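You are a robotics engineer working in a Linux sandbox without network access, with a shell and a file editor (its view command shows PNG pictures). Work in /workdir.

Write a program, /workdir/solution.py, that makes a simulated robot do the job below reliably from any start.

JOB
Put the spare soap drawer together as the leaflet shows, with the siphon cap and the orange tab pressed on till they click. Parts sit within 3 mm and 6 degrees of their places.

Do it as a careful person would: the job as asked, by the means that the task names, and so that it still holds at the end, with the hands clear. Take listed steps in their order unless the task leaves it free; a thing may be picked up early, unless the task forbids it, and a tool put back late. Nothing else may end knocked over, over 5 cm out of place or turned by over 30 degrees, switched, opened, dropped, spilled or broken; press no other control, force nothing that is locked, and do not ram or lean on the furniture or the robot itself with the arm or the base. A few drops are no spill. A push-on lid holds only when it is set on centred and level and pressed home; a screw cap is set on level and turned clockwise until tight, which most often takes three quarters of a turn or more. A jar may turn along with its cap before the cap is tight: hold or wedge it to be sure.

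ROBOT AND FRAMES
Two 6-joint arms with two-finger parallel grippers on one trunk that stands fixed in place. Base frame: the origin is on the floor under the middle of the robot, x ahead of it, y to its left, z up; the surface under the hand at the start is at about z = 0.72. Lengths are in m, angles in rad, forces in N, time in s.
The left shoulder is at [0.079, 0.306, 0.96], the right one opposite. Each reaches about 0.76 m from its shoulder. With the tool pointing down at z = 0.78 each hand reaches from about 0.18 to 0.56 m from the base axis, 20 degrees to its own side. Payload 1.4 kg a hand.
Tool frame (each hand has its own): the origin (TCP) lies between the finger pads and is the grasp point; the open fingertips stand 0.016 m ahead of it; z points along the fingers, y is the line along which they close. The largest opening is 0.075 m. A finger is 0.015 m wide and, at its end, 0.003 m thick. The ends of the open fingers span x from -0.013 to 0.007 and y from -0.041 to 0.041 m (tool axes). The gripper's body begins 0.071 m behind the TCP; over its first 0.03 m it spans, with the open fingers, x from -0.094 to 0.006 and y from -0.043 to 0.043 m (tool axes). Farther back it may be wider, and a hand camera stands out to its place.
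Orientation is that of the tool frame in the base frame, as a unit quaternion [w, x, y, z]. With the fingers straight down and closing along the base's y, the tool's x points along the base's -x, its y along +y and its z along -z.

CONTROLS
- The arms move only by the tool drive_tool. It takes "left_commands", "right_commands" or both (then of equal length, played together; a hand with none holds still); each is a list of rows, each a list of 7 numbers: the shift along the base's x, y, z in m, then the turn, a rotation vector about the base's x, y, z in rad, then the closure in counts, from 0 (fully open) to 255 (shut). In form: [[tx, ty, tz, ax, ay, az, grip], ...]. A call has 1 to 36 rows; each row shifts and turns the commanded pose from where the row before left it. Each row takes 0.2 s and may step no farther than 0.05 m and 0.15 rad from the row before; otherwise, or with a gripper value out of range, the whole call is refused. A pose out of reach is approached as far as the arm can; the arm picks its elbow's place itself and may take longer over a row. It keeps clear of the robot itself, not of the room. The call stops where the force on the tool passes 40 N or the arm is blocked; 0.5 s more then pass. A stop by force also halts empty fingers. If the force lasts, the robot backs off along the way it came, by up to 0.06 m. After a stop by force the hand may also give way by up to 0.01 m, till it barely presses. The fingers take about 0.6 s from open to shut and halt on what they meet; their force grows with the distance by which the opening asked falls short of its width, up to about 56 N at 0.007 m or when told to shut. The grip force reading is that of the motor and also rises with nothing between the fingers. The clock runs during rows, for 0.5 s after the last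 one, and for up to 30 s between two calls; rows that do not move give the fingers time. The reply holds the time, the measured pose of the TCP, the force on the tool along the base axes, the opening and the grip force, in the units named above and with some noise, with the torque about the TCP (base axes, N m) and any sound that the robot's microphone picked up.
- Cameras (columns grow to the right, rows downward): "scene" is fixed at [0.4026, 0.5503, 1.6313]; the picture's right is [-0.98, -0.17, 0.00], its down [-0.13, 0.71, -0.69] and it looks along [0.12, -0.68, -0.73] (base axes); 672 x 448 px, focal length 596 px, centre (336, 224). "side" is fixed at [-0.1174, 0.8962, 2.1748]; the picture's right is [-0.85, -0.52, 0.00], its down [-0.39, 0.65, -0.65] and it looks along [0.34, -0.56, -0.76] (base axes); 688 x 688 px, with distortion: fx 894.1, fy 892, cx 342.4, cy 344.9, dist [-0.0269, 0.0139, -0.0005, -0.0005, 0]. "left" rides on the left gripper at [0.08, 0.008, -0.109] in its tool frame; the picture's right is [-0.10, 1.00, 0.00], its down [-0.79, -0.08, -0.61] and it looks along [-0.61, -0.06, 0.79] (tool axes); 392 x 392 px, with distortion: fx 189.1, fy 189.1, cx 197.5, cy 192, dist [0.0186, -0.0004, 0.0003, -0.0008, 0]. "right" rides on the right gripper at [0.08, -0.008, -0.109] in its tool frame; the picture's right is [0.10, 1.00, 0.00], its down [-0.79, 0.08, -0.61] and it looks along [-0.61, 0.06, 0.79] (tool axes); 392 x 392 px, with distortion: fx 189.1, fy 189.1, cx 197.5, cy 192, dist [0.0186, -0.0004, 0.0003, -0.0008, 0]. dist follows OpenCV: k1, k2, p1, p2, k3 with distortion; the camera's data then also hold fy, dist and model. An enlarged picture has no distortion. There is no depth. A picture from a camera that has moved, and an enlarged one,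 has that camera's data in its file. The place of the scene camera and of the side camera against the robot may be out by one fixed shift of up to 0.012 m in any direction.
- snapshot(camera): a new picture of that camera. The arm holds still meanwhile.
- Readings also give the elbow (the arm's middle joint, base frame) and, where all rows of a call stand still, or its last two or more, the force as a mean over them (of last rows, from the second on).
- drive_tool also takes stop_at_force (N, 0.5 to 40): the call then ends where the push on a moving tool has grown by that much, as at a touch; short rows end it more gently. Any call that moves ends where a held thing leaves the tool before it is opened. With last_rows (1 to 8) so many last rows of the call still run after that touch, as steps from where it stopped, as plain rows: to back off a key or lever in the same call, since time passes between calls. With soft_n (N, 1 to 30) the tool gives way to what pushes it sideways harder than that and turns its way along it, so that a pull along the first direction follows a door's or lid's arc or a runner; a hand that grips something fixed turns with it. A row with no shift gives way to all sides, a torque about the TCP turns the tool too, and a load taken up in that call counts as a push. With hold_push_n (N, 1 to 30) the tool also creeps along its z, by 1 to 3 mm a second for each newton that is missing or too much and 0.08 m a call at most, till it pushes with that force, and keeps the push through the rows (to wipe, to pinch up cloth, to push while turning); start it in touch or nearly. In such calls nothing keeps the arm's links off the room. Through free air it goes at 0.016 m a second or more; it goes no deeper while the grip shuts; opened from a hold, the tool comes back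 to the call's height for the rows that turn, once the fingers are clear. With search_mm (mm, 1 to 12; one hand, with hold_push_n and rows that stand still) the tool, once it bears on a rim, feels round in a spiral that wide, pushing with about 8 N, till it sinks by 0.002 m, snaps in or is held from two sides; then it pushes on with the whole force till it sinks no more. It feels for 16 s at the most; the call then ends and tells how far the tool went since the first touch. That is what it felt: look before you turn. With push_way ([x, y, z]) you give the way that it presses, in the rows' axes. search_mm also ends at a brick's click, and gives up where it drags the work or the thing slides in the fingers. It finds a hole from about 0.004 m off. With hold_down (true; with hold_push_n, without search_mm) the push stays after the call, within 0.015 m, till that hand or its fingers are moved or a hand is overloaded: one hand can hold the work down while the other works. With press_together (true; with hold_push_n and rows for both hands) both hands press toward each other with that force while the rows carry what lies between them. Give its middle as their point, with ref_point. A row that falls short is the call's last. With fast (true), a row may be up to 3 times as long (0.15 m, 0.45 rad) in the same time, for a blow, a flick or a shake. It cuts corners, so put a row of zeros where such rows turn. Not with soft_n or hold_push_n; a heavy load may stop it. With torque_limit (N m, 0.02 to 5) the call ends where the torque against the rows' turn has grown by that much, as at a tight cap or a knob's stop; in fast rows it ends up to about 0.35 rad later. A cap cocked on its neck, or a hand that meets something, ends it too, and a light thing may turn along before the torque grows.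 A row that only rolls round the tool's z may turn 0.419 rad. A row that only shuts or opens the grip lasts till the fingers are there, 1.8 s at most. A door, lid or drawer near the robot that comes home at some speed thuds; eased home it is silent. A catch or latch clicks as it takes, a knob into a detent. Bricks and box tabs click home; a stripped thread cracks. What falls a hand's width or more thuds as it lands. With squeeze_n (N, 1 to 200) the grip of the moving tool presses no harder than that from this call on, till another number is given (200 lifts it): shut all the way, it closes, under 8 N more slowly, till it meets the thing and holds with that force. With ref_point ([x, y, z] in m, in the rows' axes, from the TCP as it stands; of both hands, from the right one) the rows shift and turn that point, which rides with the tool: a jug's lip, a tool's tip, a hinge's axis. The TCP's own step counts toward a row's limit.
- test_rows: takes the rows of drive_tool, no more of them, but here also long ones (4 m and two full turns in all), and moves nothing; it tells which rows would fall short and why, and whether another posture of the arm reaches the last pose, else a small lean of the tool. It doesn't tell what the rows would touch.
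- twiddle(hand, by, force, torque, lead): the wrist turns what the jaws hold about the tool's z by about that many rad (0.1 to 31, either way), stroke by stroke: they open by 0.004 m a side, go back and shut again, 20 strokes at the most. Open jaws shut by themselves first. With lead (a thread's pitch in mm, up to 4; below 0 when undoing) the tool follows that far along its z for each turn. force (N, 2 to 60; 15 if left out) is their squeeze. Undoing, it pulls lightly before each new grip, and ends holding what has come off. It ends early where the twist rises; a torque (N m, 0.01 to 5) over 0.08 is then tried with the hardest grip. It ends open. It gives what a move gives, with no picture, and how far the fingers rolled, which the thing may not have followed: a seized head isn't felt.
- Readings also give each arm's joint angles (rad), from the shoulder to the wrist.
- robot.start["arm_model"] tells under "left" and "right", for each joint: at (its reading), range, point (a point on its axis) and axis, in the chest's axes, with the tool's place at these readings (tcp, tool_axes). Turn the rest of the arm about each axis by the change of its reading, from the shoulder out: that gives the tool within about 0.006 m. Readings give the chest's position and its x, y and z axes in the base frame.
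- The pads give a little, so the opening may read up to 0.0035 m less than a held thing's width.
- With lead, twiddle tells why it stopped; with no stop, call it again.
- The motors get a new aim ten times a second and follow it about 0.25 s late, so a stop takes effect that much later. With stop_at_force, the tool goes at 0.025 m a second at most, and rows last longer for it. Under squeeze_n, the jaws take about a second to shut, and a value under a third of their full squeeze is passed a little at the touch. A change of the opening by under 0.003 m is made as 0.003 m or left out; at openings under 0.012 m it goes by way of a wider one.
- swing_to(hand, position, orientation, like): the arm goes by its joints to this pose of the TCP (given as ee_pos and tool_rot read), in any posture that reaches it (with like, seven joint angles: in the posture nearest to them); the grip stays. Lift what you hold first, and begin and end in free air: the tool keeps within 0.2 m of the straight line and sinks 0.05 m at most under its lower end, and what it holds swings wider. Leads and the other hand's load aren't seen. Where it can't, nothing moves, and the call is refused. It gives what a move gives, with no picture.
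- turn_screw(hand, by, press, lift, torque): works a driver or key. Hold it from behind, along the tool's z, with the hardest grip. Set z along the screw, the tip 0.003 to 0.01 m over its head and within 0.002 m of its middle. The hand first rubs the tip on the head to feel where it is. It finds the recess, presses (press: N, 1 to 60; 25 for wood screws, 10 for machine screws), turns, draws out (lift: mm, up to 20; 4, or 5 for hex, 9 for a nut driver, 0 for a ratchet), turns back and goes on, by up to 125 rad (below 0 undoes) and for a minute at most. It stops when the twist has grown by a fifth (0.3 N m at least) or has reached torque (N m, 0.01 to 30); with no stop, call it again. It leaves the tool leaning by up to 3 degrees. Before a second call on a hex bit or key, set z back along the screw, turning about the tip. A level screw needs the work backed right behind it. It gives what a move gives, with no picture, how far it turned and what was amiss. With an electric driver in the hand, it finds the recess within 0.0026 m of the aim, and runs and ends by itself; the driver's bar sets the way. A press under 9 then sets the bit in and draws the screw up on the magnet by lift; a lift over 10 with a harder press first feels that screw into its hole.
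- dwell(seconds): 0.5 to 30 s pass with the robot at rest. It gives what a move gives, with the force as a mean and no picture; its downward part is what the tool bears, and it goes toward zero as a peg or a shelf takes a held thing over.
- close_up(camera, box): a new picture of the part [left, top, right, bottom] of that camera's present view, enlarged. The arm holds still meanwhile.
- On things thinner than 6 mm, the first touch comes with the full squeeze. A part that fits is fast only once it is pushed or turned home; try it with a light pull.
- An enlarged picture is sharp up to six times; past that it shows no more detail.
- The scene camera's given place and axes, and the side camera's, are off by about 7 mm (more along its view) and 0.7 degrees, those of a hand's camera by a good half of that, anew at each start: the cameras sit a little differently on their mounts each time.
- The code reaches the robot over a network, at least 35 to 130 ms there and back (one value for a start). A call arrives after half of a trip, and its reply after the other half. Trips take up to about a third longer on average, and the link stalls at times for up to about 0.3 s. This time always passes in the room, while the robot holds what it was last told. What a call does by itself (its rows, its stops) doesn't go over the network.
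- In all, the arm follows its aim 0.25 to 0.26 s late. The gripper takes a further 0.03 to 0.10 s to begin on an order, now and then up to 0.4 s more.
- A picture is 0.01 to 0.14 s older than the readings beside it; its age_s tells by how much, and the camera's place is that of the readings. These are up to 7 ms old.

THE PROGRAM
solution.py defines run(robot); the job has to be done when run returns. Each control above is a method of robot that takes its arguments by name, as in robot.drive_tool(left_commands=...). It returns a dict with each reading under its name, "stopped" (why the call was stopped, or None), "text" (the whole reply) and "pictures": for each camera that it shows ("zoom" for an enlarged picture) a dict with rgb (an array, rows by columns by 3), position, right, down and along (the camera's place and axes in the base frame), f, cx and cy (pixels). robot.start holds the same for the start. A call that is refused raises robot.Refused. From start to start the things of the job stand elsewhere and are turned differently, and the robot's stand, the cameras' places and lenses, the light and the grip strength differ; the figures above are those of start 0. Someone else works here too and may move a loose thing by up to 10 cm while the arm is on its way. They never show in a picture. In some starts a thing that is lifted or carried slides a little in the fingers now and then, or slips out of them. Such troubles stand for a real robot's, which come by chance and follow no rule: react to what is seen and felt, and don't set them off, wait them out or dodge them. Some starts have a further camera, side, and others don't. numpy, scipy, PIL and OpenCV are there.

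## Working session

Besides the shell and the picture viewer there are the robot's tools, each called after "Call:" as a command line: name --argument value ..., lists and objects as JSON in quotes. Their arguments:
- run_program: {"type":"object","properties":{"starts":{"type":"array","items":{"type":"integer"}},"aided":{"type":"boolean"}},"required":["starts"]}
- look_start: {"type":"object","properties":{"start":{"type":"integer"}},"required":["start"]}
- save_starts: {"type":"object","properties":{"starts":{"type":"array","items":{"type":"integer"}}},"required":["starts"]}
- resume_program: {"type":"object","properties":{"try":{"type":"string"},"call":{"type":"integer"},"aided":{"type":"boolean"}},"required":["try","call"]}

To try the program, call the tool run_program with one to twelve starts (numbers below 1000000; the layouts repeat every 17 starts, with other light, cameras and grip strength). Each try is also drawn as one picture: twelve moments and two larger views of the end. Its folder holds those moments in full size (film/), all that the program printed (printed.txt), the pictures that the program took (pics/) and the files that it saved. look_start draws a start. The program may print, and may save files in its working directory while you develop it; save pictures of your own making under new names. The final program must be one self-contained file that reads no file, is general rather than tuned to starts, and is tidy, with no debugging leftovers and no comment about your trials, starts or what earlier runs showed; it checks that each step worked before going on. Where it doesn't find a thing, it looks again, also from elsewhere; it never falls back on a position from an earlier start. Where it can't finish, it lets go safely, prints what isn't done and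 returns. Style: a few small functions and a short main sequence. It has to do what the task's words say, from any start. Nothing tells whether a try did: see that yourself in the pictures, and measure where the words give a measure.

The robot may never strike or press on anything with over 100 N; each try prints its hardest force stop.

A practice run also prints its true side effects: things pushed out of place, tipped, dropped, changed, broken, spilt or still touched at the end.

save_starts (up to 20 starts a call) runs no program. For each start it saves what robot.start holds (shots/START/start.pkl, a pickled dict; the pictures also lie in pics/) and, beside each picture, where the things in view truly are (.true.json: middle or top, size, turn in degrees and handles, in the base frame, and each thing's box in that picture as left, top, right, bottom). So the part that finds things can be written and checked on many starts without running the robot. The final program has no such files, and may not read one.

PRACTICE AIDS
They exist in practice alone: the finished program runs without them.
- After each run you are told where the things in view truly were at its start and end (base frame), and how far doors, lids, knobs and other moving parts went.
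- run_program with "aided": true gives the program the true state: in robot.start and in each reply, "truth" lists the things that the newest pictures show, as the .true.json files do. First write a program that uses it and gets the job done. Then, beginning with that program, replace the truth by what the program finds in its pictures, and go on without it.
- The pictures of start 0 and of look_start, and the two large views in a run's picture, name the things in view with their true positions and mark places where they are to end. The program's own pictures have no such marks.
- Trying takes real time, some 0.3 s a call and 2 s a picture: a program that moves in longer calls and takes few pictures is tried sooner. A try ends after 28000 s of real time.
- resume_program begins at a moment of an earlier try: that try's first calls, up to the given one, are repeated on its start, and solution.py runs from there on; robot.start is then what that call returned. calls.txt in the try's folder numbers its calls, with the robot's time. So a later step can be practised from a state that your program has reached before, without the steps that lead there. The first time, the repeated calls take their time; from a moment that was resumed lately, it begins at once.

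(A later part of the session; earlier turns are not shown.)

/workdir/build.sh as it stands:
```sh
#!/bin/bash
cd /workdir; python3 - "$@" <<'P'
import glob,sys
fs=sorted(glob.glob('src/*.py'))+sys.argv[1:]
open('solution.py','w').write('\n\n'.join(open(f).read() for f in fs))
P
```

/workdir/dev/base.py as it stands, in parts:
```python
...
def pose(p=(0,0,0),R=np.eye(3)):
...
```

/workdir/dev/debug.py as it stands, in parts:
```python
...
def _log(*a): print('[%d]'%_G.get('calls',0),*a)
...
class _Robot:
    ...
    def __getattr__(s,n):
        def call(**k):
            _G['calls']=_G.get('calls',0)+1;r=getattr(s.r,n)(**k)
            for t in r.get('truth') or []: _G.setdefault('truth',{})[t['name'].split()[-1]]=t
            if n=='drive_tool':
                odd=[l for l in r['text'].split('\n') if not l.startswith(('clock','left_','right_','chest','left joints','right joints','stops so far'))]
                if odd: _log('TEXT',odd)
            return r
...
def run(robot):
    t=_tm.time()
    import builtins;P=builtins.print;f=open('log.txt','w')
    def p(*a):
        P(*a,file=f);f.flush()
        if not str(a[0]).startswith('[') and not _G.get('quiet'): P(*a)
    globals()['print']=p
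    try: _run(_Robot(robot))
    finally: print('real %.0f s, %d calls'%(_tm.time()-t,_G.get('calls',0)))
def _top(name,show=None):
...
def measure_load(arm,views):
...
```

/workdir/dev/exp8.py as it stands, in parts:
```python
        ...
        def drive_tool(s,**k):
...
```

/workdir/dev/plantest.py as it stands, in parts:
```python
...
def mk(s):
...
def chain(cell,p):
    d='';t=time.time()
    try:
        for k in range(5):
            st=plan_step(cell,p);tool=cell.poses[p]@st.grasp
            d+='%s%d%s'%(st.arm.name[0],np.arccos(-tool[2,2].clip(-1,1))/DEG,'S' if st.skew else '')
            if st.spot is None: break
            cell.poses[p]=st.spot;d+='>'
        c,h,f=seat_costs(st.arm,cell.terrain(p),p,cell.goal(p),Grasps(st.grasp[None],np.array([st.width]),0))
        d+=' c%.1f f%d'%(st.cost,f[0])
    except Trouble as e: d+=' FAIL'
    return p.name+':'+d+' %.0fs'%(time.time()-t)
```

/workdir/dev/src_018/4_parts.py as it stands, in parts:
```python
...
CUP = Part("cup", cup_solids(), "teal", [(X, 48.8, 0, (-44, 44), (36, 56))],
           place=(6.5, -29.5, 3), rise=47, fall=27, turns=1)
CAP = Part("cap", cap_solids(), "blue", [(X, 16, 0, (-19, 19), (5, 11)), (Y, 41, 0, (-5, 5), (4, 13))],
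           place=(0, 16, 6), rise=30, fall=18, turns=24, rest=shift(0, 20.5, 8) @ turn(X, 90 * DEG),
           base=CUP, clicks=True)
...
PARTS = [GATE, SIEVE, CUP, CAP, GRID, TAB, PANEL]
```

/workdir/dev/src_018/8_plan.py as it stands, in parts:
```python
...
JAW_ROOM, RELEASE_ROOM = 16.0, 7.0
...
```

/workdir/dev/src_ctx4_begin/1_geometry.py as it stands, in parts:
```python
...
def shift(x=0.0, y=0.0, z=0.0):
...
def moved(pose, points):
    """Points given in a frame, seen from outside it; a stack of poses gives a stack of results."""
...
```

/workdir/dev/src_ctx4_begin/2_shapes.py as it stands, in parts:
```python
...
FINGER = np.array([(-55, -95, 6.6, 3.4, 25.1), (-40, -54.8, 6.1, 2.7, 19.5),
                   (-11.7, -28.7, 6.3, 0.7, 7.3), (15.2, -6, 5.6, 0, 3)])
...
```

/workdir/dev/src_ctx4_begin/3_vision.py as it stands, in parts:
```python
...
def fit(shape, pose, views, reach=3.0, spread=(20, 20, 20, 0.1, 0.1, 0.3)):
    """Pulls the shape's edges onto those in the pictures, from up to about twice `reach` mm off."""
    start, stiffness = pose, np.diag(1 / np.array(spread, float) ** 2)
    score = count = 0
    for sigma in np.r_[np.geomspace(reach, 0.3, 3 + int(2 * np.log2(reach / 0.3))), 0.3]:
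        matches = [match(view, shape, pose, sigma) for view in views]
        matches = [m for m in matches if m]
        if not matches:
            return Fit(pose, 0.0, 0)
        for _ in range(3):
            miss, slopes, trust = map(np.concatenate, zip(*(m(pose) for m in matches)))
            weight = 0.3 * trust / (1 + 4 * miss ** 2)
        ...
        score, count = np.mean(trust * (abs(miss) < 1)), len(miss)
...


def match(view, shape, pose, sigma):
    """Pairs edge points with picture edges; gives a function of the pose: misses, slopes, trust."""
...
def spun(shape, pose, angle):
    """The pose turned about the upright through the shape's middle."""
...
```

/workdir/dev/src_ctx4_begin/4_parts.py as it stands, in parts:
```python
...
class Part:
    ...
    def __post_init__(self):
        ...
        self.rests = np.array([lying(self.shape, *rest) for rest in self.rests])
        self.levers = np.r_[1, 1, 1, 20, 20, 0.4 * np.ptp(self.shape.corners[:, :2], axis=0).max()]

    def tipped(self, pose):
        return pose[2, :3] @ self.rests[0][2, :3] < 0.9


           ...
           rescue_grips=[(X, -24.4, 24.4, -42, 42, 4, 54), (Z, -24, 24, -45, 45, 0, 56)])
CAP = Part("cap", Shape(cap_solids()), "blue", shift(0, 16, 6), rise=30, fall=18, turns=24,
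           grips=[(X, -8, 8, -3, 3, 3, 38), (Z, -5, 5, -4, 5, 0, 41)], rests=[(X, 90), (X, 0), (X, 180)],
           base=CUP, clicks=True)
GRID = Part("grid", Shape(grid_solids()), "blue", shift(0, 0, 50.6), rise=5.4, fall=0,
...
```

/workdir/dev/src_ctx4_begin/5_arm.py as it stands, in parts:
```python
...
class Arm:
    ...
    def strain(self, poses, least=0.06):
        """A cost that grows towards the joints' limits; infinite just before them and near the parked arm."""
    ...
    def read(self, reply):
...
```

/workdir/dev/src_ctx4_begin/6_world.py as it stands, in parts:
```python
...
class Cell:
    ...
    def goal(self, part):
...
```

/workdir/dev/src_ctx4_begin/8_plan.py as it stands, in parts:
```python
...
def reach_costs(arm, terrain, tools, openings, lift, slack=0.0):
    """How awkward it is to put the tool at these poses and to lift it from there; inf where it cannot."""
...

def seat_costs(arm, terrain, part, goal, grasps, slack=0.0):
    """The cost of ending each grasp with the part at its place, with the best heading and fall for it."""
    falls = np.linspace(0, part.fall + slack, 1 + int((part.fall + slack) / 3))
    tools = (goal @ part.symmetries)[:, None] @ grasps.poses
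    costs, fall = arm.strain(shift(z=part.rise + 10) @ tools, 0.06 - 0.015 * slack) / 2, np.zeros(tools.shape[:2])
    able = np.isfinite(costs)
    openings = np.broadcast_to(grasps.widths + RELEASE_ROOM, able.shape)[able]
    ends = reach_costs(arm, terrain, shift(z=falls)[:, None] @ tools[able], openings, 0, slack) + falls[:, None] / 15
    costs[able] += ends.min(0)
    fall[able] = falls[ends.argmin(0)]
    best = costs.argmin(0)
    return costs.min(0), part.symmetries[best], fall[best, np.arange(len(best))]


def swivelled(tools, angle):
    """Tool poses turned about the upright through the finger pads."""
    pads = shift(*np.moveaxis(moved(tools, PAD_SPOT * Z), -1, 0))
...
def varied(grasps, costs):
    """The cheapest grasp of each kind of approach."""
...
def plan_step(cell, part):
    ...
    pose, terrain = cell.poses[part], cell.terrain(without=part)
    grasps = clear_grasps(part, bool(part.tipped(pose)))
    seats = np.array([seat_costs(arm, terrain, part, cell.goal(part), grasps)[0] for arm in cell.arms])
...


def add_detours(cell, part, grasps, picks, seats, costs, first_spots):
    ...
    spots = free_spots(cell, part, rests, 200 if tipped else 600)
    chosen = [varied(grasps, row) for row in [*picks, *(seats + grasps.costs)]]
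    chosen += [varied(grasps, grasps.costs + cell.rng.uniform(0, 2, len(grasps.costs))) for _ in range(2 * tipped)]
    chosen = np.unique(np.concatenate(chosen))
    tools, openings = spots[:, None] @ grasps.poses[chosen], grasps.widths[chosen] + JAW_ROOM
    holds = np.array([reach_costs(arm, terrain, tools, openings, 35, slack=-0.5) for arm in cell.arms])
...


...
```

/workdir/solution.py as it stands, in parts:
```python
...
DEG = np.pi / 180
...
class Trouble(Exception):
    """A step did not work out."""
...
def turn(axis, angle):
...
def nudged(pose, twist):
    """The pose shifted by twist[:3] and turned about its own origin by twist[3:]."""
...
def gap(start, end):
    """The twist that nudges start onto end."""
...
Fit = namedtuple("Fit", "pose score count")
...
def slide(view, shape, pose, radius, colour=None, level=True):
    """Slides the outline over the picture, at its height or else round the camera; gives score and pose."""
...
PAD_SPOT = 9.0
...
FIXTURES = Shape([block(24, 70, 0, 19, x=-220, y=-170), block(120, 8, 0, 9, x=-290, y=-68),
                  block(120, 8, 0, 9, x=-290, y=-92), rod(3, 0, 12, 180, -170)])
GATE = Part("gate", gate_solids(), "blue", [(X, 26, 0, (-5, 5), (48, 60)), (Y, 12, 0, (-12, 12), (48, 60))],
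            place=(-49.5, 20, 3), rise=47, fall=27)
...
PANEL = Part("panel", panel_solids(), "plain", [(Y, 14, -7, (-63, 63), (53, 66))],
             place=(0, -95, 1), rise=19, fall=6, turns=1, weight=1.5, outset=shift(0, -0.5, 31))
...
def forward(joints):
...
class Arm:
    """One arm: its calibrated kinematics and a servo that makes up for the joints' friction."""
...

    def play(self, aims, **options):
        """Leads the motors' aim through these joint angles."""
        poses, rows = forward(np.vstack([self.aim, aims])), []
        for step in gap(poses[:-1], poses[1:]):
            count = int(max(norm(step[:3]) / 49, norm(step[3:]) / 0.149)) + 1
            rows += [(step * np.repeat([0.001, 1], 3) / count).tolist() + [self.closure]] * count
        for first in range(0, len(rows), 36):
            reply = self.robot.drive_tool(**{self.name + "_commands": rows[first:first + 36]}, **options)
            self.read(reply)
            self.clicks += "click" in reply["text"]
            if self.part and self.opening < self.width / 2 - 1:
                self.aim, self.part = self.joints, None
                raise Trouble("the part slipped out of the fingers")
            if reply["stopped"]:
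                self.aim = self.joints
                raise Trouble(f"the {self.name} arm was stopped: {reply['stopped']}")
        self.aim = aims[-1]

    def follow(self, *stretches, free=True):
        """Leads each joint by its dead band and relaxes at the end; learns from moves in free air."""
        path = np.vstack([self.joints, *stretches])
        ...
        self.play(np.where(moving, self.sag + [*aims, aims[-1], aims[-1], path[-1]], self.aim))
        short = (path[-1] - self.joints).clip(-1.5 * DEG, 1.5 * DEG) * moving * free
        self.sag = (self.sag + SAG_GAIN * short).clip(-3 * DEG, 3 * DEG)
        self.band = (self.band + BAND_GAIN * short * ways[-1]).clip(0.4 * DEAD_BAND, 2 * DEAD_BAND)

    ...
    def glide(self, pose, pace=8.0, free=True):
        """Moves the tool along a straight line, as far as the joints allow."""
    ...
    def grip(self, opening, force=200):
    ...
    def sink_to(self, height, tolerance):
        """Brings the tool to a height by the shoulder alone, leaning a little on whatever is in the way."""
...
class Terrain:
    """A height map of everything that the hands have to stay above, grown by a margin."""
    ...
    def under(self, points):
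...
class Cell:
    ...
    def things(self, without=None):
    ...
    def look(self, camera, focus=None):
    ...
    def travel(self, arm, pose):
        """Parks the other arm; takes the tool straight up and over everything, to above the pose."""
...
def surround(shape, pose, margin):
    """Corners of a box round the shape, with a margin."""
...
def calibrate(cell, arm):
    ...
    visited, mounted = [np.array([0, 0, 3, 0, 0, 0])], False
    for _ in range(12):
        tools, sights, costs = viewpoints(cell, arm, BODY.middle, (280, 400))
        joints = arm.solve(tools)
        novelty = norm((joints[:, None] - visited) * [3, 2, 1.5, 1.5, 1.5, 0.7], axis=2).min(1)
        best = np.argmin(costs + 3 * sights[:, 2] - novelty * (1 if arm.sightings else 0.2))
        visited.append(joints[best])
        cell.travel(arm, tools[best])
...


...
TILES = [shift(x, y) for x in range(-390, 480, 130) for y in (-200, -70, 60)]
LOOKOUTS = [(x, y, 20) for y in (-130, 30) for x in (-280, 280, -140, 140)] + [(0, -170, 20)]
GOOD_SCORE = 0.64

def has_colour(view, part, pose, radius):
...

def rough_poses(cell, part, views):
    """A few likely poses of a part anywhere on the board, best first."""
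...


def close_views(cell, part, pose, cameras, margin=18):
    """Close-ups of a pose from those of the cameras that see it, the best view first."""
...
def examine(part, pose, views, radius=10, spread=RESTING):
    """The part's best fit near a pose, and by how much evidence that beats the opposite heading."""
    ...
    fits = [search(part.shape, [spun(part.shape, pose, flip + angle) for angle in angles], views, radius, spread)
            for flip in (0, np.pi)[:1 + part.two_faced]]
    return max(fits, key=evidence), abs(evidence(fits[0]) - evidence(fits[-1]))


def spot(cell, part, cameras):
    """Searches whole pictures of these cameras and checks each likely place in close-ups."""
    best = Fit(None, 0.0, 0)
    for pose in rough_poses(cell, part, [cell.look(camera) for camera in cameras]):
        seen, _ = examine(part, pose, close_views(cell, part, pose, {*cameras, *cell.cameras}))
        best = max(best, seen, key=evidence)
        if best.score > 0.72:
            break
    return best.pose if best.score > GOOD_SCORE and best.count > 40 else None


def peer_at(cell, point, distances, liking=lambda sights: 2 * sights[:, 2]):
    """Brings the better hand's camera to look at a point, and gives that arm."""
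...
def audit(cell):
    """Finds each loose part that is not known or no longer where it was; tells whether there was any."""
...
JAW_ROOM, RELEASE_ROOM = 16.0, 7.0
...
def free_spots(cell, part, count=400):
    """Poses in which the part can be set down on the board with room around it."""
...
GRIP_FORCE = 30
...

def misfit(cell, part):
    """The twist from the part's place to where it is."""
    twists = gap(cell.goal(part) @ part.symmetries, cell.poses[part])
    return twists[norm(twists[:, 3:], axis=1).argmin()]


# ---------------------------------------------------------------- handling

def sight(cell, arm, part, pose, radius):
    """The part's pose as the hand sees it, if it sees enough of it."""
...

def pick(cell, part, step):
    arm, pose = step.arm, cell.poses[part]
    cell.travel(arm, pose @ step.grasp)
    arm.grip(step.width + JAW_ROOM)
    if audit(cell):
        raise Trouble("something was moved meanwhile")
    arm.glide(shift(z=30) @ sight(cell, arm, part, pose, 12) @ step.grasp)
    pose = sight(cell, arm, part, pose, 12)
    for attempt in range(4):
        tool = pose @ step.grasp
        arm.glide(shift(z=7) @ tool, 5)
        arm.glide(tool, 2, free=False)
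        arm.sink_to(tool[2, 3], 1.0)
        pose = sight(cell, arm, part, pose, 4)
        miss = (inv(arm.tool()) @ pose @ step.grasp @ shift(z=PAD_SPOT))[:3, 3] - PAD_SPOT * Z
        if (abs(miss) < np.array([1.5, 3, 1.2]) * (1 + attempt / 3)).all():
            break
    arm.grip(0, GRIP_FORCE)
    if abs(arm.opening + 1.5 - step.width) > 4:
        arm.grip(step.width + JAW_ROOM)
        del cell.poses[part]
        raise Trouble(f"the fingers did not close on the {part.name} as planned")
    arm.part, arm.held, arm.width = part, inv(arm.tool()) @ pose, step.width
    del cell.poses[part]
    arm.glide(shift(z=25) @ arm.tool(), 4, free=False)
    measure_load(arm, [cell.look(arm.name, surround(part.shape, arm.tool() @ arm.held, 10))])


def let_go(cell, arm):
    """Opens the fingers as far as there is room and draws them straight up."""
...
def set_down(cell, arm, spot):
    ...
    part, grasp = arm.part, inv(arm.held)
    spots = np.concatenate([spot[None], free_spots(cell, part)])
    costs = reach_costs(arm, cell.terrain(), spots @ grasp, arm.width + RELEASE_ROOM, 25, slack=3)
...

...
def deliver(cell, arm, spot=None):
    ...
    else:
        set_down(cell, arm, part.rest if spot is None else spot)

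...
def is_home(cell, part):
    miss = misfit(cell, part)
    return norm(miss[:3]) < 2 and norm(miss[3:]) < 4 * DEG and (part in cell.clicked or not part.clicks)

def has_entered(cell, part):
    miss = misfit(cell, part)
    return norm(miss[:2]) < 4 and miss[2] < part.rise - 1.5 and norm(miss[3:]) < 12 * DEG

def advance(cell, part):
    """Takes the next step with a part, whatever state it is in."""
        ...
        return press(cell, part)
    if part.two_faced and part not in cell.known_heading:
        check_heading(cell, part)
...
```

```bash
cd /workdir && grep -v -E "#[0-9]+ |learn" runs/018_start15/log.txt | head -120 | cut -c1-200
```

```text
[39] >> find grid
[44] << find grid [243.52   4.06  13.35] err [0.68 1.49 2.35] 180.1
[44] >> find gate
[48] << find gate [-220.09 -169.98   30.55] err [ 0.83 -1.22  0.55] 0.6
[48] >> find cap
[51] << find cap [ 229.54 -157.95    7.66] err [ 0.82  2.1  -0.34] 92.0
[51] >> find cup
[55] << find cup [157.89 -98.16  27.64] err [ 0.02  0.83 -0.36] 0.5
[55] >> find tab
[59] << find tab [140.36 -38.99   7.3 ] err [0.61 0.94 0.3 ] 0.1
[59] >> find panel
[64] << find panel [-200.89    6.33   34.44] err [-0.92 -0.39  0.44] 0.0
[64] >> find sieve
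[68] << find sieve [-383.23  -95.99   31.64] err [-0.23 -1.56  0.64] 0.4
[68] >> plan_step gate
[68] << plan_step left tilt 15 w 12 cost 1.0 None q [-0.2   0.15  2.5   0.23  0.1   0.38]
[68] >> pick gate
[70]   grip calls 1 28.0 ->28.1
[74]   glide calls 1 by [ 0.5 -0.3 -4.1] miss [-1.1 -1.5 -1.5 -0.3  0.3  0.2]
[76]   glide calls 1 by [  0.6   1.9 -22.1] miss [ 0.1  0.4 -0.9  0.1  0.1 -0. ]
[77]   glide calls 1 by [-0.1 -0.4 -6.1] miss [ 0.9 -0.2  0.1 -0.3 -0.  -0.1]
[77]   sink_to calls 0 by -0.1 short 0.1
[79]   grip calls 1 0 ->11.3
[80]   glide calls 1 by [ 0.  0. 25.] miss [ 0.4 -0.8  0.3 -0.3  0.2 -0.2]
[81] LOAD gate dheld [-1.7  0.6  0.7 -0.9 -1.4  0.1] vs entry [-171.3 -190.4  -25.6    1.3    0.3   89.7] open 11.3
[81] >> seat left
[82]   glide calls 1 by [ 0.  0. 55.] miss [-0.7 -0.3  0.5 -0.4 -0.   0.1]
[87] LOAD gate dheld [ 1.1 -0.  -4.   0.3  0.6 -0.1] vs entry [-1.9 -0.8 35.5 -0.2  0.5 -0.2] open 11.3
[88]   glide calls 1 by [  1.4   0.6 -23.5] miss [-0.4 -0.4 -3.6 -0.2  0.1 -0.2]
[90]   line_up calls 2 miss 0.24 h 8.5 q [-0.37  0.97  0.92  1.09 -0.22 -1.01]
[94] LOAD gate dheld [-0.1  0.1  0.4  0.   0.3  0. ] vs entry [ 1.8  2.7  8.4  0.8 -0.2 -0.1] open 11.3
[95]   sink_to calls 1 by -17.4 short 1.1
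[99] LOAD gate dheld [ 0.6 -0.3  2.4 -0.1  0.1  0.1] vs entry [ -0.1  -0.2 -10.7  -0.5   0.8  -0.4] open 11.3
[100]   glide calls 1 by [ -0.7  -0.4 -36.3] miss [ 0.4  0.5  2.7 -0.  -0.1  0.1]
[101]   glide calls 1 by [-0.4 -0.5 -2.7] miss [ 0.6  0.3  1.3  0.1 -0.1  0. ]
[101] >> let_go left
[102]   grip calls 1 30 ->30.4
[103]   glide calls 1 by [ 0.  0. 35.] miss [-1.4 -1.5 -7.5 -0.8  0.5  0.1]
[103] >> check_seat left gate
[107] << check_seat gate MISFIT [ 1.8 -0.6  0.6 -0.9 -1.8 -0.1]
[109] >> press gate
[111]   grip calls 1 0 ->0.0
[112]   glide calls 1 by [-0.9  0.8 -3.8] miss [ 0.9  0.1  0.   0.1 -0.2  0.2]
[113]   sink_to calls 0 by 4.6 short -4.6
[115]   line_up calls 2 miss 0.69 h 6.1 q [-0.45  0.95  1.09  1.01 -0.03 -1.59]
[118]   sink_to calls 3 by -10.1 short 4.6
[120]   bear calls 2 4 moved [ 0.4 -0.5  0.6 -0.2  0.  -0.5]
[121]   glide calls 1 by [-1.2 -0.6 33.8] miss [ 0.  -0.9 -2.5 -0.4  0.3 -0.1]
[121] >> check_seat left gate
[125] << check_seat gate MISFIT [ 1.5 -1.   0.8 -0.8 -1.9  0.1]
[127] >> press gate
[129]   grip calls 1 0 ->0.0
[130]   glide calls 1 by [ 0.1 -1.1 -5.4] miss [ 0.5  0.1  2.2  0.1 -0.4  0. ]
[132]   line_up calls 1 miss 0.54 h 3.4 q [-0.45  0.95  1.1   1.01 -0.01 -1.6 ]
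[135]   sink_to calls 3 by -7.4 short 4.3
[137]   bear calls 2 4 moved [ 0.1  0.5  1.1 -0.1 -0.2 -0.4]
[138]   glide calls 1 by [ 0.3 -1.6 33.7] miss [-0.8 -0.1 -3.5 -0.5  0.1 -0.2]
[138] >> check_seat left gate
[142] << check_seat gate MISFIT [ 1.2 -0.7  0.7 -0.8 -1.4 -0. ]
[144] >> plan_step sieve
[144] << plan_step left tilt 45 w 12 cost 1.8 None q [ 0.42  0.19  2.78 -0.64 -0.02 -0.04]
[144] >> pick sieve
[147]   grip calls 1 28.0 ->28.1
[151]   glide calls 1 by [-1.3  0.5 -2.2] miss [-0.2 -0.3 -1.5 -0.6 -0.3  0.3]
[153]   glide calls 1 by [ -0.8   0.4 -21.7] miss [-0.4 -1.2 -1.2 -0.1  0.   0.2]
[154]   glide calls 1 by [ 0.4  1.2 -5.8] miss [-0.3 -1.6 -2.  -0.6 -0.1  0.1]
[157]   sink_to calls 3 by 2.0 short 3.4
[159]   glide calls 1 by [ 2.1 -2.9  3.8] miss [-1.5  4.9  5.6  1.4  0.5  0. ]
[160]   glide calls 1 by [  1.5  -4.9 -12.6] miss [ 0.7 -2.4 -3.  -0.6 -0.3  0.3]
[163]   sink_to calls 3 by 3.0 short 3.2
[165]   glide calls 1 by [ 0.2 -1.1  3.8] miss [ 0.1  2.1  3.3  0.8  0.1 -0. ]
[166]   glide calls 1 by [ -0.1  -2.1 -10.3] miss [ 0.4 -2.8 -3.7 -0.9 -0.2  0.1]
[167]   sink_to calls 1 by 3.7 short 0.8
[169]   grip calls 1 0 ->11.3
[170]   glide calls 1 by [ 0.  0. 25.] miss [ 0.6 -0.5 -0.8 -0.1  0.   0. ]
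[171] LOAD sieve dheld [-0.   0.6  0.2  0.   0.1  0.2] vs entry [-441.  -163.7  -25.1   -1.1    0.   -78.5] open 11.3
[171] >> seat left
[172]   glide calls 1 by [ 0.  0. 55.] miss [ 0.2 -1.2 -1.4 -0.1 -0.   0.1]
[173] TEXT ['heard: thud', 'stopped in row 12 (left hand): the held thing left the tool; the commanded pose is now the measured one']
Trying again: the part slipped out of the fingers.
[175] >> find sieve
Trying again: the sieve is not to be found.
[309] >> find sieve
Trying again: the sieve is not to be found.
[435] >> find sieve
Trying again: the sieve is not to be found.
[563] >> find sieve
Trying again: the sieve is not to be found.
[692] >> find sieve
Trying again: the sieve is not to be found.
[824] >> find sieve
Trying again: the sieve is not to be found.
[947] >> find sieve
Trying again: the sieve is not to be found.
[1079] >> find sieve
Trying again: the sieve is not to be found.
[1214] >> find sieve
Trying again: the sieve is not to be found.
[1349] >> find sieve
Trying again: the sieve is not to be found.
[1472] >> find sieve
Trying again: the sieve is not to be found.
Stopped: the sieve could not be put in its place. Not done: sieve, cup, cap, grid, tab, panel
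real 4280 s, 1601 calls
```

```bash
cd /workdir && head -c 1500 runs/018_start3/calls.txt; sed -n 100,104p runs/018_start3/calls.txt | cut -c1-400; ls runs/0*/ | grep -E "pkl|npy|npz" | sort | uniq -c; cat dev/arm5.py
```

```text
1 3.6 s drive_tool
2 7.0 s drive_tool
3 7.0 s snapshot
4 10.2 s close_up
5 11.6 s snapshot
6 13.9 s close_up
7 22.9 s drive_tool
8 23.0 s close_up
9 23.9 s close_up
10 35.1 s drive_tool
11 39.9 s drive_tool
12 40.0 s close_up
13 48.6 s drive_tool
14 48.7 s close_up
15 60.6 s drive_tool
16 65.8 s drive_tool
17 65.8 s close_up
18 75.2 s drive_tool
19 75.3 s close_up
20 85.4 s drive_tool
21 92.6 s drive_tool
22 92.7 s close_up
23 93.8 s close_up
24 104.7 s drive_tool
25 108.9 s drive_tool
26 109.0 s close_up
27 120.8 s drive_tool
28 125.7 s drive_tool
29 125.8 s close_up
30 137.8 s drive_tool
31 142.6 s drive_tool
32 142.7 s close_up
33 154.6 s drive_tool
34 159.3 s drive_tool
35 159.4 s close_up
36 163.0 s snapshot
37 163.1 s snapshot
38 170.2 s drive_tool
39 170.2 s snapshot
40 170.3 s snapshot
41 172.7 s close_up
42 173.9 s close_up
43 175.2 s close_up
44 176.7 s close_up
45 184.7 s drive_tool
46 184.7 s snapshot
47 214.8 s close_up
48 214.9 s close_up
49 217.0 s close_up
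50 217.1 s close_up
51 220.0 s close_up
52 220.1 s close_up
53 222.8 s close_up
54 222.9 s close_up
55 222.9 s close_up
56 233.4 s drive_tool
57 239.4 s drive_tool
58 239.5 s snapshot
59 269.5 s close_up
60 269.6 s close_up
61 272.6 s close_up
62 272.6 s close_up
63 274.9 s close_up
64 275.0 s close_up
65 278.8 s close_up
66 278.9 s close_up
67 278.9 s close_up
68 289.1 s drive_tool
69 295.9 s drive_tool
70 296.0 s snapshot
71 296.3 s close_up
72 296.4 s close_up
73 296.5 s close_up
74 298.9 s close_up
75 29100 358.2 s snapshot
101 358.7 s close_up
102 358.8 s close_up
103 358.9 s close_up
104 362.4 s close_up
      2 arm.pkl
      1 grip.pkl
      2 trim.pkl
      6 zooms.pkl
from base import *
import sys
for s in sys.argv[1:]:
    B,a,out=pickle.load(open(f'../runs/{s}/arm.pkl','rb'));L=[];Tq=[]
    for tag,h,p,r,qc in out:
        q=joints(r,h);w=np.r_[r[h+'_wrist_force'],r[h+'_wrist_torque']];tau=-jac(h,q).T@w
        L.append(np.degrees(qc-q));Tq.append(tau)
    L=np.array(L);Tq=np.array(Tq);n=98
    for j in range(6):
        c=np.polyfit(Tq[:n,j],L[:n,j],1);print(j,'K',(57.3/c[0]).round(1),'off',c[1].round(2),'res',np.std(L[:n,j]-np.polyval(c,Tq[:n,j])).round(2),'sd',L[:n,j].std().round(2))
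    K=np.array([80,80,80,10,10,10.])
    for i in list(range(8,30))+list(range(85,len(out)-3)):
        tag,h,p,r,qc=out[i];q=joints(r,h);A=fk(h,q+Tq[i]/K);C=fk(h,qc)
        print(tag,L[i].round(2),np.degrees(Tq[i]/K).round(2),((C[:3,3]-A[:3,3])*1e3).round(1),np.degrees(rlog(C[:3,:3]@A[:3,:3].T)).round(1))
print(out[90][3]['text'])
```

```bash
cd /workdir && grep -v -E "#[0-9]+ |learn" runs/018_start3/log.txt | sed -n '14,150p' | cut -c1-170 | grep -E "TEXT|LOAD|<<|Trying|line_up" | head -70
```

```text
[158] << find sieve [-330.27 -229.21   31.7 ] err [ 0.12 -1.19  0.7 ] 180.1
[158] << plan_step left tilt 27 w 12 cost 1.1 None q [-0.34  0.16  2.55 -0.03  0.17  0.35]
[171] LOAD gate dheld [ 0.4  0.4 -0.4 -0.7  0.2 -0.5] vs entry [-172.3 -189.6  -26.5    1.2    1.5  -90. ] open 11.2
[177] LOAD gate dheld [ 1.  -0.1 -3.3  0.6 -0.1  0.1] vs entry [-2.1  2.8 38.8  0.3 -0.3 -0.2] open 11.2
[187]   line_up calls 9 miss 0.25 h 7.6 q [-0.42  1.03  0.82  1.04 -0.41 -1.07]
[190] LOAD gate dheld [ 1.3 -0.9  7.1  0.8 -1.7  0.1] vs entry [ 4.5  0.9  0.3  0.1 -2.  -0.7] open 11.2
[197]   line_up calls 6 miss 0.45 h 4.8 q [-0.42  1.04  0.79  1.07 -0.38 -1.05]
[200] LOAD gate dheld [-0.2  0.1 -0.1 -0.  -0.2 -0. ] vs entry [ 1.   1.2  4.8  0.4 -0.4 -0. ] open 11.2
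[204] LOAD gate dheld [ 0.1 -0.   0.3 -0.  -0.  -0. ] vs entry [ 0.5 -0.9 -8.9 -0.7  0.  -0.4] open 11.2
[212] << check_seat gate MISFIT [ 2.  -0.6  0.5 -0.7 -0.9 -0.6]
[221]   line_up calls 3 miss 0.81 h 6.9 q [-0.56  1.04  0.91  1.   -0.01 -1.53]
[230] << check_seat gate MISFIT [ 0.7 -0.5  0.6 -0.4 -0.2 -0.6]
[232] << plan_step right tilt 51 w 24 cost 2.7 None q [1.14 1.21 0.88 0.24 0.42 0.31]
[261] LOAD sieve dheld [ 0.  -0.2 -0.1  0.3  0.  -0.3] vs entry [-380.9 -300.3  -39.3    1.3   -2.3  -86. ] open 23.2
[262] TEXT ['right hand out of reach, approached as far as the arm can: row 5 (row 5: the arm would meet the other arm; short by 0.011 m and 0.0 rad)']
[266] LOAD sieve dheld [ 0.5  3.5 -0.7 -1.6 -0.1  3. ] vs entry [-118.7  -13.6   50.1    3.9   18.8   11. ] open 23.5
[325]   line_up calls 57 miss 9.04 h 9.3 q [ 0.54  0.81  1.43  0.04 -0.38 -0.31]
[328] LOAD sieve dheld [ 0.7 -2.4 -1.2  1.2  1.  -1.6] vs entry [-2.1  8.3  7.8  1.3 -1.   0.3] open 23.0
[463]   line_up calls 135 miss 9.99 h 9.5 q [ 0.54  0.79  1.47 -0.   -0.36 -0.33]
[466] LOAD sieve dheld [-0.1 -0.6  0.2  0.2 -0.1 -0.7] vs entry [-9.3  8.5  9.8  2.4  0.6  0.8] open 23.0
[586]   line_up calls 120 miss 11.07 h 8.1 q [ 0.54  0.79  1.48 -0.01 -0.36 -0.35]
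[589] LOAD sieve dheld [ 0.1 -0.  -0.1  0.1  0.2 -0. ] vs entry [-10.9   5.7   8.3   2.2   1.2   0.4] open 23.0
[729]   line_up calls 140 miss 8.96 h 9.1 q [ 0.54  0.79  1.48 -0.01 -0.36 -0.35]
[732] LOAD sieve dheld [ 0.  -0.   0.   0.1 -0.  -0. ] vs entry [-10.    6.4   9.6   2.2   1.1   0.3] open 23.0
[863]   line_up calls 131 miss 5.51 h 1.1 q [ 0.53  0.79  1.51 -0.02 -0.36 -0.35]
[866] LOAD sieve dheld [ 0.1 -0.1 -0.1 -0.1  0.1 -0.1] vs entry [-5.   0.1  1.   1.3  0.7  0.3] open 23.0
[964]   line_up calls 98 miss 3.79 h 1.2 q [ 0.53  0.79  1.5  -0.01 -0.36 -0.35]
[967] LOAD sieve dheld [ 0.1  0.2 -0.2 -0.3  0.2  0.1] vs entry [-3.3  2.1  1.5  1.   0.9  0.3] open 23.0
[986]   line_up calls 19 miss 2.87 h 1.8 q [ 0.53  0.79  1.49 -0.   -0.36 -0.34]
[989] LOAD sieve dheld [ 0.3 -0.3 -0.4  0.4  0.4  0. ] vs entry [-3.   1.3  1.7  0.4  0.6  0.1] open 23.0
[1003]   line_up calls 14 miss 5.34 h 8.4 q [ 0.53  0.79  1.49 -0.02 -0.36 -0.34]
[1006] LOAD sieve dheld [-0.1  0.2  0.2 -0.2 -0.3  0.1] vs entry [-4.7  6.7  9.   1.9  1.   0.3] open 23.0
[1021]   line_up calls 15 miss 4.49 h 8.8 q [ 0.52  0.79  1.48  0.   -0.36 -0.35]
```

```bash
cd /workdir && python3 - <<'E'
import re
def sub(f,a,b,n=1):
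    s=open(f).read();assert s.count(a)>=1,(f,a);open(f,'w').write(s.replace(a,b) if n==0 else s.replace(a,b,n))
open('dev/ed.py','w').write('''def sub(f,a,b,n=1):
    import glob
    f=f if '/' in f else glob.glob('/workdir/src/'+f+'*')[0]
    s=open(f).read();assert s.count(a)>=1,(f,a);assert n==0 or s.count(a)==1,('many',a);open(f,'w').write(s.replace(a,b))
def fn(f,name,new):
    """replace a top-level function or a method by name"""
    import glob,re
    f=f if '/' in f else glob.glob('/workdir/src/'+f+'*')[0]
    L=open(f).read().split('\\n');i=[k for k,l in enumerate(L) if re.match(r'\\s*def '+name+r'\\(',l)];assert len(i)==1,(name,i);i=i[0]
    ind=len(L[i])-len(L[i].lstrip());j=i+1
    while j<len(L) and (not L[j].strip() or len(L[j])-len(L[j].lstrip())>ind): j+=1
    while not L[j-1].strip(): j-=1
    L[i:j]=new.strip('\\n').split('\\n');open(f,'w').write('\\n'.join(L))
''')
exec(open('dev/ed.py').read())
sub('4','''        self.levers =''','''        self.outset = shift(0, -0.5 * bool(self.apron), self.apron)
        self.levers =''')
sub('4','''grips=[(X, -8, 8, -3, 3, 3, 38), (Z, -5, 5, -4, 5, 0, 41)], rests=[(X, 90), (X, 0), (X, 180)],
           base=CUP, clicks=True)''','''grips=[(X, -8, 8, -3, 3, 21, 39), (Z, -5, 5, -4, 5, 0, 41)], rests=[(X, 90), (X, 0)],
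           base=CUP, clicks=True)''')
sub('4','rise=30, fall=18','rise=30, fall=21')
sub('3','''    for _ in range(3):
        starts =''','''    for _ in range(3 * (best.score < 0.82)):
        starts =''')
fn('8','seat_costs','''
def seat_costs(arm, terrain, part, goal, grasps, slack=0.0):
    """The cost of ending each grasp with the part at its place, with the best heading and fall for it."""
    falls = np.linspace(0, part.fall + slack, 1 + int((part.fall + slack) / 3))
    tools = (goal @ part.symmetries)[:, None] @ grasps.poses
    costs, fall = np.full(tools.shape[:2], np.inf), np.zeros(tools.shape[:2])
    able = tools[..., 2, 2] < 0.1
    costs[able] = arm.strain(shift(z=part.rise + part.apron + 10) @ tools[able], 0.06 - 0.015 * slack) / 2
    able = np.isfinite(costs)
    openings = np.broadcast_to(grasps.widths + RELEASE_ROOM, able.shape)[able]
    ends = reach_costs(arm, terrain, shift(z=falls)[:, None] @ tools[able], openings, 0, slack) + falls[:, None] / 15
    costs[able] += ends.min(0)
    fall[able] = falls[ends.argmin(0)]
    best = costs.argmin(0)
    return costs.min(0), part.symmetries[best], fall[best, np.arange(len(best))]
''')
sub('8','''    chosen = [varied(grasps, row) for row in [*picks, *(seats + grasps.costs)]]
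    chosen += [varied(grasps, grasps.costs + cell.rng.uniform(0, 2, len(grasps.costs))) for _ in range(2 * tipped)]
    chosen = np.unique(np.concatenate(chosen))
''','''    chosen = []
    for rest in rests:
        tips = moved(rest @ grasps.poses, [(x, 0, FINGER[-1, 0]) for x in FINGER[-1, 1:3]])[..., 2].min(1)
        lying_costs = grasps.costs + np.where(tips > 1.7, 3 / tips.clip(1.2, 8) ** 1.5, np.inf)
        chosen += [varied(grasps, row + lying_costs) for row in [*picks, *seats, *[0] * tipped]]
    chosen = np.unique(np.concatenate(chosen))
''')
sub('4','return pose[2, :3] @ self.rests[0][2, :3] < 0.9','return bool(pose[2, :3] @ self.rests[0][2, :3] < 0.9)')
sub('8','bool(part.tipped(pose))','part.tipped(pose)')
E
cat > /tmp/c.py <<'E'
exec(open('/workdir/dev/plantest.py').read())
for s in map(int,sys.argv[1:]):
    cell=mk(s)
    for p in PARTS[:3]: cell.poses[p]=cell.goal(p)
    print(s,chain(cell,CAP))
    cell=mk(s)
    for p in PARTS[:3]: cell.poses[p]=cell.goal(p)
    cell.poses[CAP]=spun(CAP.shape,cell.poses[CAP],np.pi)
    print(s,'flip',chain(cell,CAP))
E
python3 /tmp/c.py 0 1 2 3 4 5 6 7 8 > /tmp/a1.txt & python3 /tmp/c.py 9 10 11 12 13 14 15 16 > /tmp/a2.txt; wait; cat /tmp/a1.txt /tmp/a2.txt | paste - -
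```

```text
0 cap:r8>r42 c4.3 f12 9s	0 flip cap:r41 c7.0 f21 5s
1 cap:r33 c4.0 f15 9s	1 flip cap:l0>l23 c4.4 f21 17s
2 cap:r0>r41 c4.3 f12 18s	2 flip cap:r50 c6.8 f21 9s
3 cap:r17 c5.0 f21 6s	3 flip cap:r56 c5.7 f21 6s
4 cap:r14>l80 c4.1 f21 17s	4 flip cap:r17>l80 c4.1 f21 16s
5 cap:r54S>r23 c4.4 f21 18s	5 flip cap:r53S>r23 c4.4 f21 17s
6 cap:r23 c4.4 f21 7s	6 flip cap:r23 c4.4 f21 6s
7 cap:l42 c5.4 f12 9s	7 flip cap:l3>l41 c4.3 f12 18s
8 cap:r0>r41 c4.3 f12 17s	8 flip cap:r36 c4.4 f15 9s
9 cap:l8S>l41 c4.3 f12 16s	9 flip cap:l20>l41 c4.3 f12 15s
10 cap:l0>r41 c4.3 f12 13s	10 flip cap:l56 c6.3 f21 7s
11 cap:r53 c6.5 f21 7s	11 flip cap:r0>r41 c4.3 f12 13s
12 cap:r20 c4.5 f21 7s	12 flip cap:r32 c5.3 f15 7s
13 cap:r53 c7.5 f21 8s	13 flip cap:r38>r41 c4.3 f12 15s
14 cap:r23>r23 c4.4 f21 12s	14 flip cap:r50 c8.8 f21 6s
15 cap:r21 c4.9 f21 6s	15 flip cap:r56 c6.7 f21 7s
16 cap:r0>r39 c4.3 f15 13s	16 flip cap:l32 c5.7 f15 7s
```

```bash
cd /workdir && python3 - <<'E'
exec(open('dev/ed.py').read())
# --- arm
fn('5','play','''
    def play(self, aims, **options):
        """Leads the motors' aim through these joint angles."""
        poses, rows = forward(np.vstack([self.aim, aims])), []
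        for step in gap(poses[:-1], poses[1:]):
            count = int(max(norm(step[:3]) / 49, norm(step[3:]) / 0.149)) + 1
            rows += [(step * np.repeat([0.001, 1], 3) / count).tolist() + [self.closure]] * count
        for first in range(0, len(rows), 36):
            reply = self.robot.drive_tool(**{self.name + "_commands": rows[first:first + 36]}, **options)
            self.read(reply)
            self.clicks += "click" in reply["text"]
            if self.part and self.opening < self.width / 2 - 1:
                self.aim, self.part = self.joints, None
                raise Trouble("the part slipped out of the fingers")
            if reply["stopped"]:
                self.aim = self.joints
                raise Trouble(f"the {self.name} arm was stopped: {reply['stopped']}")
        fell_short = "out of reach" in reply["text"] or abs(aims[-1] - self.sag - self.joints).max() > 12 * DEG
        self.aim = self.joints + self.sag if fell_short else aims[-1]
''')
sub('5','''        short = (path[-1] - self.joints).clip(-1.5 * DEG, 1.5 * DEG) * moving * free
''','''        if free and abs(path[-1] - self.joints).max() > 3 * DEG:
            self.aim = self.joints + self.sag
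            return
        short = (path[-1] - self.joints).clip(-1.5 * DEG, 1.5 * DEG) * moving * free
''')
# --- finding
fn('7','rough_poses','''
def rough_poses(cell, part, views, rests):
    """A few likely poses of a part anywhere on the board, best first."""
    headings = turn(Z, np.arange(0, 2 * np.pi, min(0.26, 12 / part.shape.size)))
    if part is not PANEL and not part.tipped(rests[-1]):
        headings = headings[:len(headings) // 2 + 1]
    trials = [slide(view, part.shape, tile @ lie, 70, part.colour) for view in views for tile in TILES
              for rest in rests if has_colour(view, part, tile @ rest, 70) for lie in headings @ rest]
    taken = Terrain([(shape.solids, pose) for shape, pose in cell.things() if shape is not FIXTURES], 0)
    poses = []
    for _, pose in sorted(trials, key=lambda trial: -trial[0]):
        free = np.mean(taken.under(moved(pose, part.shape.points)) > 0) < 0.15
        if free and all(norm(gap(pose, other)[:2]) > 15 or pose[2, :3] @ other[2, :3] < 0.9 for other in poses):
            poses.append(pose)
        if len(poses) == 3 + len(rests):
            break
    return poses


def overhanging(part, pose):
    """How the part would lie if it had tipped over an edge of the board, or off it."""
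    for rim in BOARD_EDGES:
        beyond = moved(inv(rim) @ pose, part.shape.corners)[:, 1]
        if beyond.min() > 0:
            yield shift(z=-9) @ pose
        elif beyond.max() > 15:
            yield rim @ turn(X, -np.arcsin(9 / beyond.max())) @ inv(rim) @ pose
''')
sub('7','GOOD_SCORE = 0.64','''BOARD_EDGES = shift([0, -420, 0, 420], [110, 0, -230, 0]) @ turn(Z, np.arange(4) * np.pi / 2)
GOOD_SCORE = 0.64''')
sub('7','for flip in (0, np.pi)[:1 + part.two_faced]]','for flip in (0, np.pi)[:1 + (part.turns != 2 or part.tipped(pose))]]')
fn('7','spot','''
def spot(cell, part, cameras):
    """Searches whole pictures of these cameras and checks each likely place in close-ups."""
    best, whole = Fit(None, 0.0, 0), [cell.look(camera) for camera in cameras]
    for rests in (part.rests[:1], part.rests[1:]):
        for pose in rough_poses(cell, part, whole, rests):
            views = close_views(cell, part, pose, {*cameras, *cell.cameras})
            best = max(best, *(examine(part, lie, views)[0] for lie in [pose, *overhanging(part, pose)]), key=evidence)
            if best.score > 0.72 and best.count > 40:
                return best.pose
    return best.pose if best.score > GOOD_SCORE and best.count > 40 else None
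''')
# --- work
fn('9','misfit','''
def misfit(cell, part):
    """The twist from the part's place to where it is, about its middle."""
    middle = shift(*part.shape.middle)
    twists = gap(cell.goal(part) @ part.symmetries @ middle, cell.poses[part] @ middle)
    return twists[norm(twists[:, 3:], axis=1).argmin()]
''')
fn('9','pick','''
def pick(cell, part, step):
    """Takes hold of the part as planned and lifts it."""
    arm, pose, pads = step.arm, cell.poses[part], shift(z=PAD_SPOT)
    cell.travel(arm, swivelled(pose @ step.grasp, step.skew))
    arm.grip(step.width + JAW_ROOM)
    if audit(cell):
        raise Trouble("something was moved meanwhile")
    arm.glide(shift(z=30) @ swivelled(sight(cell, arm, part, pose, 12) @ step.grasp, step.skew))
    pose = sight(cell, arm, part, pose, 12)
    for attempt in range(5):
        tool = swivelled(pose @ step.grasp, step.skew)
        arm.glide(shift(z=7) @ tool, 5)
        arm.glide(tool, 2, free=False)
        arm.sink_to(tool[2, 3], 1.5)
        pose = sight(cell, arm, part, pose, 4)
        miss = gap(pads, inv(arm.tool()) @ pose @ step.grasp @ pads)
        if (abs(miss[:3]) < np.array([2, 3, 1.5]) * (1 + attempt / 3)).all():
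            break
    del cell.poses[part]
    arm.grip(0, GRIP_FORCE)
    if abs(arm.opening + 1 - step.width) > 3:
        arm.grip(step.width + JAW_ROOM)
        raise Trouble(f"the fingers did not close on the {part.name} as planned")
    arm.part, arm.width = part, step.width
    arm.held = nudged(pads, miss * [1, 0, 1, 0, 1, 0]) @ inv(step.grasp @ pads)
    arm.glide(shift(z=25) @ arm.tool(), 4, free=False)
    measure_load(arm, [cell.look(arm.name, surround(part.shape, arm.tool() @ arm.held, 10))])
''')
sub('9','free_spots(cell, part)])','free_spots(cell, part, [shift(*-spot[:2, 3]) @ spot], 600)])')
sub('9','part.rest if spot is None else spot','part.rests[part is GATE] if spot is None else spot')
sub('9','part.rests[part is GATE]','part.rests[int(part is GATE)]')
sub('9','if part.two_faced and part not in','if part.turns != 2 and part not in')
sub('9','return norm(miss[:3]) < 2 and norm(miss[3:]) < 4 * DEG','return norm(miss[:3]) < 2.3 and norm(miss[3:5]) < 4.5 * DEG')
sub('9','norm(miss[3:]) < 12 * DEG','norm(miss[3:]) < 14 * DEG')
s=open('dev/debug.py').read()
s=s.replace("""            _G['calls']=_G.get('calls',0)+1;r=getattr""","""            if _tm.time()-_G['t0']>_G.get('cap',2000): raise RuntimeError('time cap')
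            _G['calls']=_G.get('calls',0)+1;r=getattr""")
s=s.replace("    t=_tm.time()\n    import builtins","    t=_G['t0']=_tm.time()\n    import builtins")
s=s.replace("""    finally: print('real %.0f s, %d calls'%(_tm.time()-t,_G.get('calls',0)))""","""    except Exception: print(_tb.format_exc()[-900:])
    finally:
        print('real %.0f s, cpu %.0f, %d calls'%(_tm.time()-t,_tm.process_time(),_G.get('calls',0)));_pk.dump(_F,open('follow.pkl','wb'))""")
s+='''
_F=[];_fo=Arm.follow
def _f(s,*st,free=True):
    path=np.vstack([s.joints,*st]);rec=dict(arm=s.name,path=path,free=free,band=s.band,sag=s.sag,aim=s.aim,part=s.part and s.part.name,who=_sys._getframe(1).f_code.co_name,call=_G.get('calls',0))
    _fo(s,*st,free=free);_F.append(dict(rec,q=s.joints))
Arm.follow=_f
_pl=Arm.play
def _p(s,*a,**k):
    part=s.part
    try: _pl(s,*a,**k)
    except Trouble:
        if part and not s.part: _log('SLIP',part.name,(s.tool()@s.held)[:3,3])
        raise
Arm.play=_p
'''
open('dev/debug.py','w').write(s)
sub('9','''    for _ in range(12):
        try:
            advance(cell, part)
        except Trouble as trouble:
            print(f"Trying again: {trouble}.")
''','''    troubles = []
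    for _ in range(16):
        try:
            advance(cell, part)
        except Trouble as trouble:
            troubles.append(str(trouble))
            if troubles.count(str(trouble)) > (1 if "found" in str(trouble) else 3):
                raise
            print(f"Trying again: {trouble}.")
''')
E
cat dev/quiet.py; ./build.sh dev/debug.py dev/quiet.py && python3 -m py_compile solution.py && echo ok
```

```text
_G['quiet']=True
ok
```

Call:
run_program --starts '[12,3]' --aided true

```text
start 12: the program ran to its end; ended at 808 s after 458 calls; force stops 0; side effects: none; picture: runs/019_start12/film.png
truly, at the start (base frame, m): liquid gate middle [0.366, 0.251, 0.759], turned 3.0 degrees; powder sieve middle [0.327, 0.352, 0.76], turned -144.0 degrees; softener cup middle [0.542, -0.142, 0.757], turned 76.0 degrees; softener grid middle [0.524, -0.31, 0.74], turned -162.0 degrees; drawer front panel middle [0.51, 0.352, 0.763], turned 106.0 degrees; siphon cap middle [0.359, -0.04, 0.737], turned 93.0 degrees; release tab middle [0.31, 0.057, 0.734], turned 91.0 degrees; soap drawer board middle [0.487, 0.037, 0.732], turned -87.0 degrees; soap drawer body middle [0.547, 0.04, 0.758], turned -87.0 degrees
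truly, at the end (base frame, m): liquid gate middle [0.563, 0.091, 0.763], turned -87.0 degrees; powder sieve middle [0.615, -0.013, 0.764], turned -87.0 degrees; softener cup middle [0.516, 0.032, 0.761], turned -87.0 degrees; softener grid middle [0.524, -0.31, 0.74], turned -162.0 degrees; drawer front panel middle [0.51, 0.352, 0.763], turned 106.0 degrees; siphon cap middle [0.36, -0.037, 0.737], turned 74.0 degrees; release tab middle [0.309, 0.057, 0.734], turned 92.0 degrees; soap drawer board middle [0.487, 0.037, 0.732], turned -87.0 degrees; soap drawer body middle [0.546, 0.04, 0.758], turned -87.0 degrees

start 3: the program ran to its end; ended at 1138 s after 547 calls; force stops 0; side effects: none; picture: runs/019_start3/film.png
truly, at the start (base frame, m): liquid gate middle [0.339, 0.218, 0.759], turned 3.0 degrees; powder sieve middle [0.275, 0.325, 0.76], turned -174.0 degrees; softener cup middle [0.429, -0.156, 0.757], turned 32.0 degrees; softener grid middle [0.323, -0.337, 0.736], turned 96.0 degrees; drawer front panel middle [0.471, 0.258, 0.763], turned 78.0 degrees; siphon cap middle [0.44, -0.368, 0.737], turned 20.0 degrees; release tab middle [0.33, -0.089, 0.736], turned 159.0 degrees; soap drawer board middle [0.46, 0.004, 0.732], turned -87.0 degrees; soap drawer body middle [0.52, 0.007, 0.758], turned -87.0 degrees
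truly, at the end (base frame, m): liquid gate middle [0.537, 0.057, 0.763], turned -87.0 degrees; powder sieve middle [0.59, -0.046, 0.764], turned 93.0 degrees; softener cup middle [0.49, -0.002, 0.761], turned -87.0 degrees; softener grid middle [0.323, -0.338, 0.736], turned 96.0 degrees; drawer front panel middle [0.471, 0.258, 0.763], turned 78.0 degrees; siphon cap middle [0.506, -0.001, 0.762], turned 159.0 degrees; release tab middle [0.33, -0.089, 0.736], turned 159.0 degrees; soap drawer body middle [0.52, 0.007, 0.758], turned -87.0 degrees; soap drawer board middle [0.46, 0.004, 0.732], turned -87.0 degrees; soap drawer leaflet middle [0.788, 0.143, 0.853], turned -85.0 degrees
```

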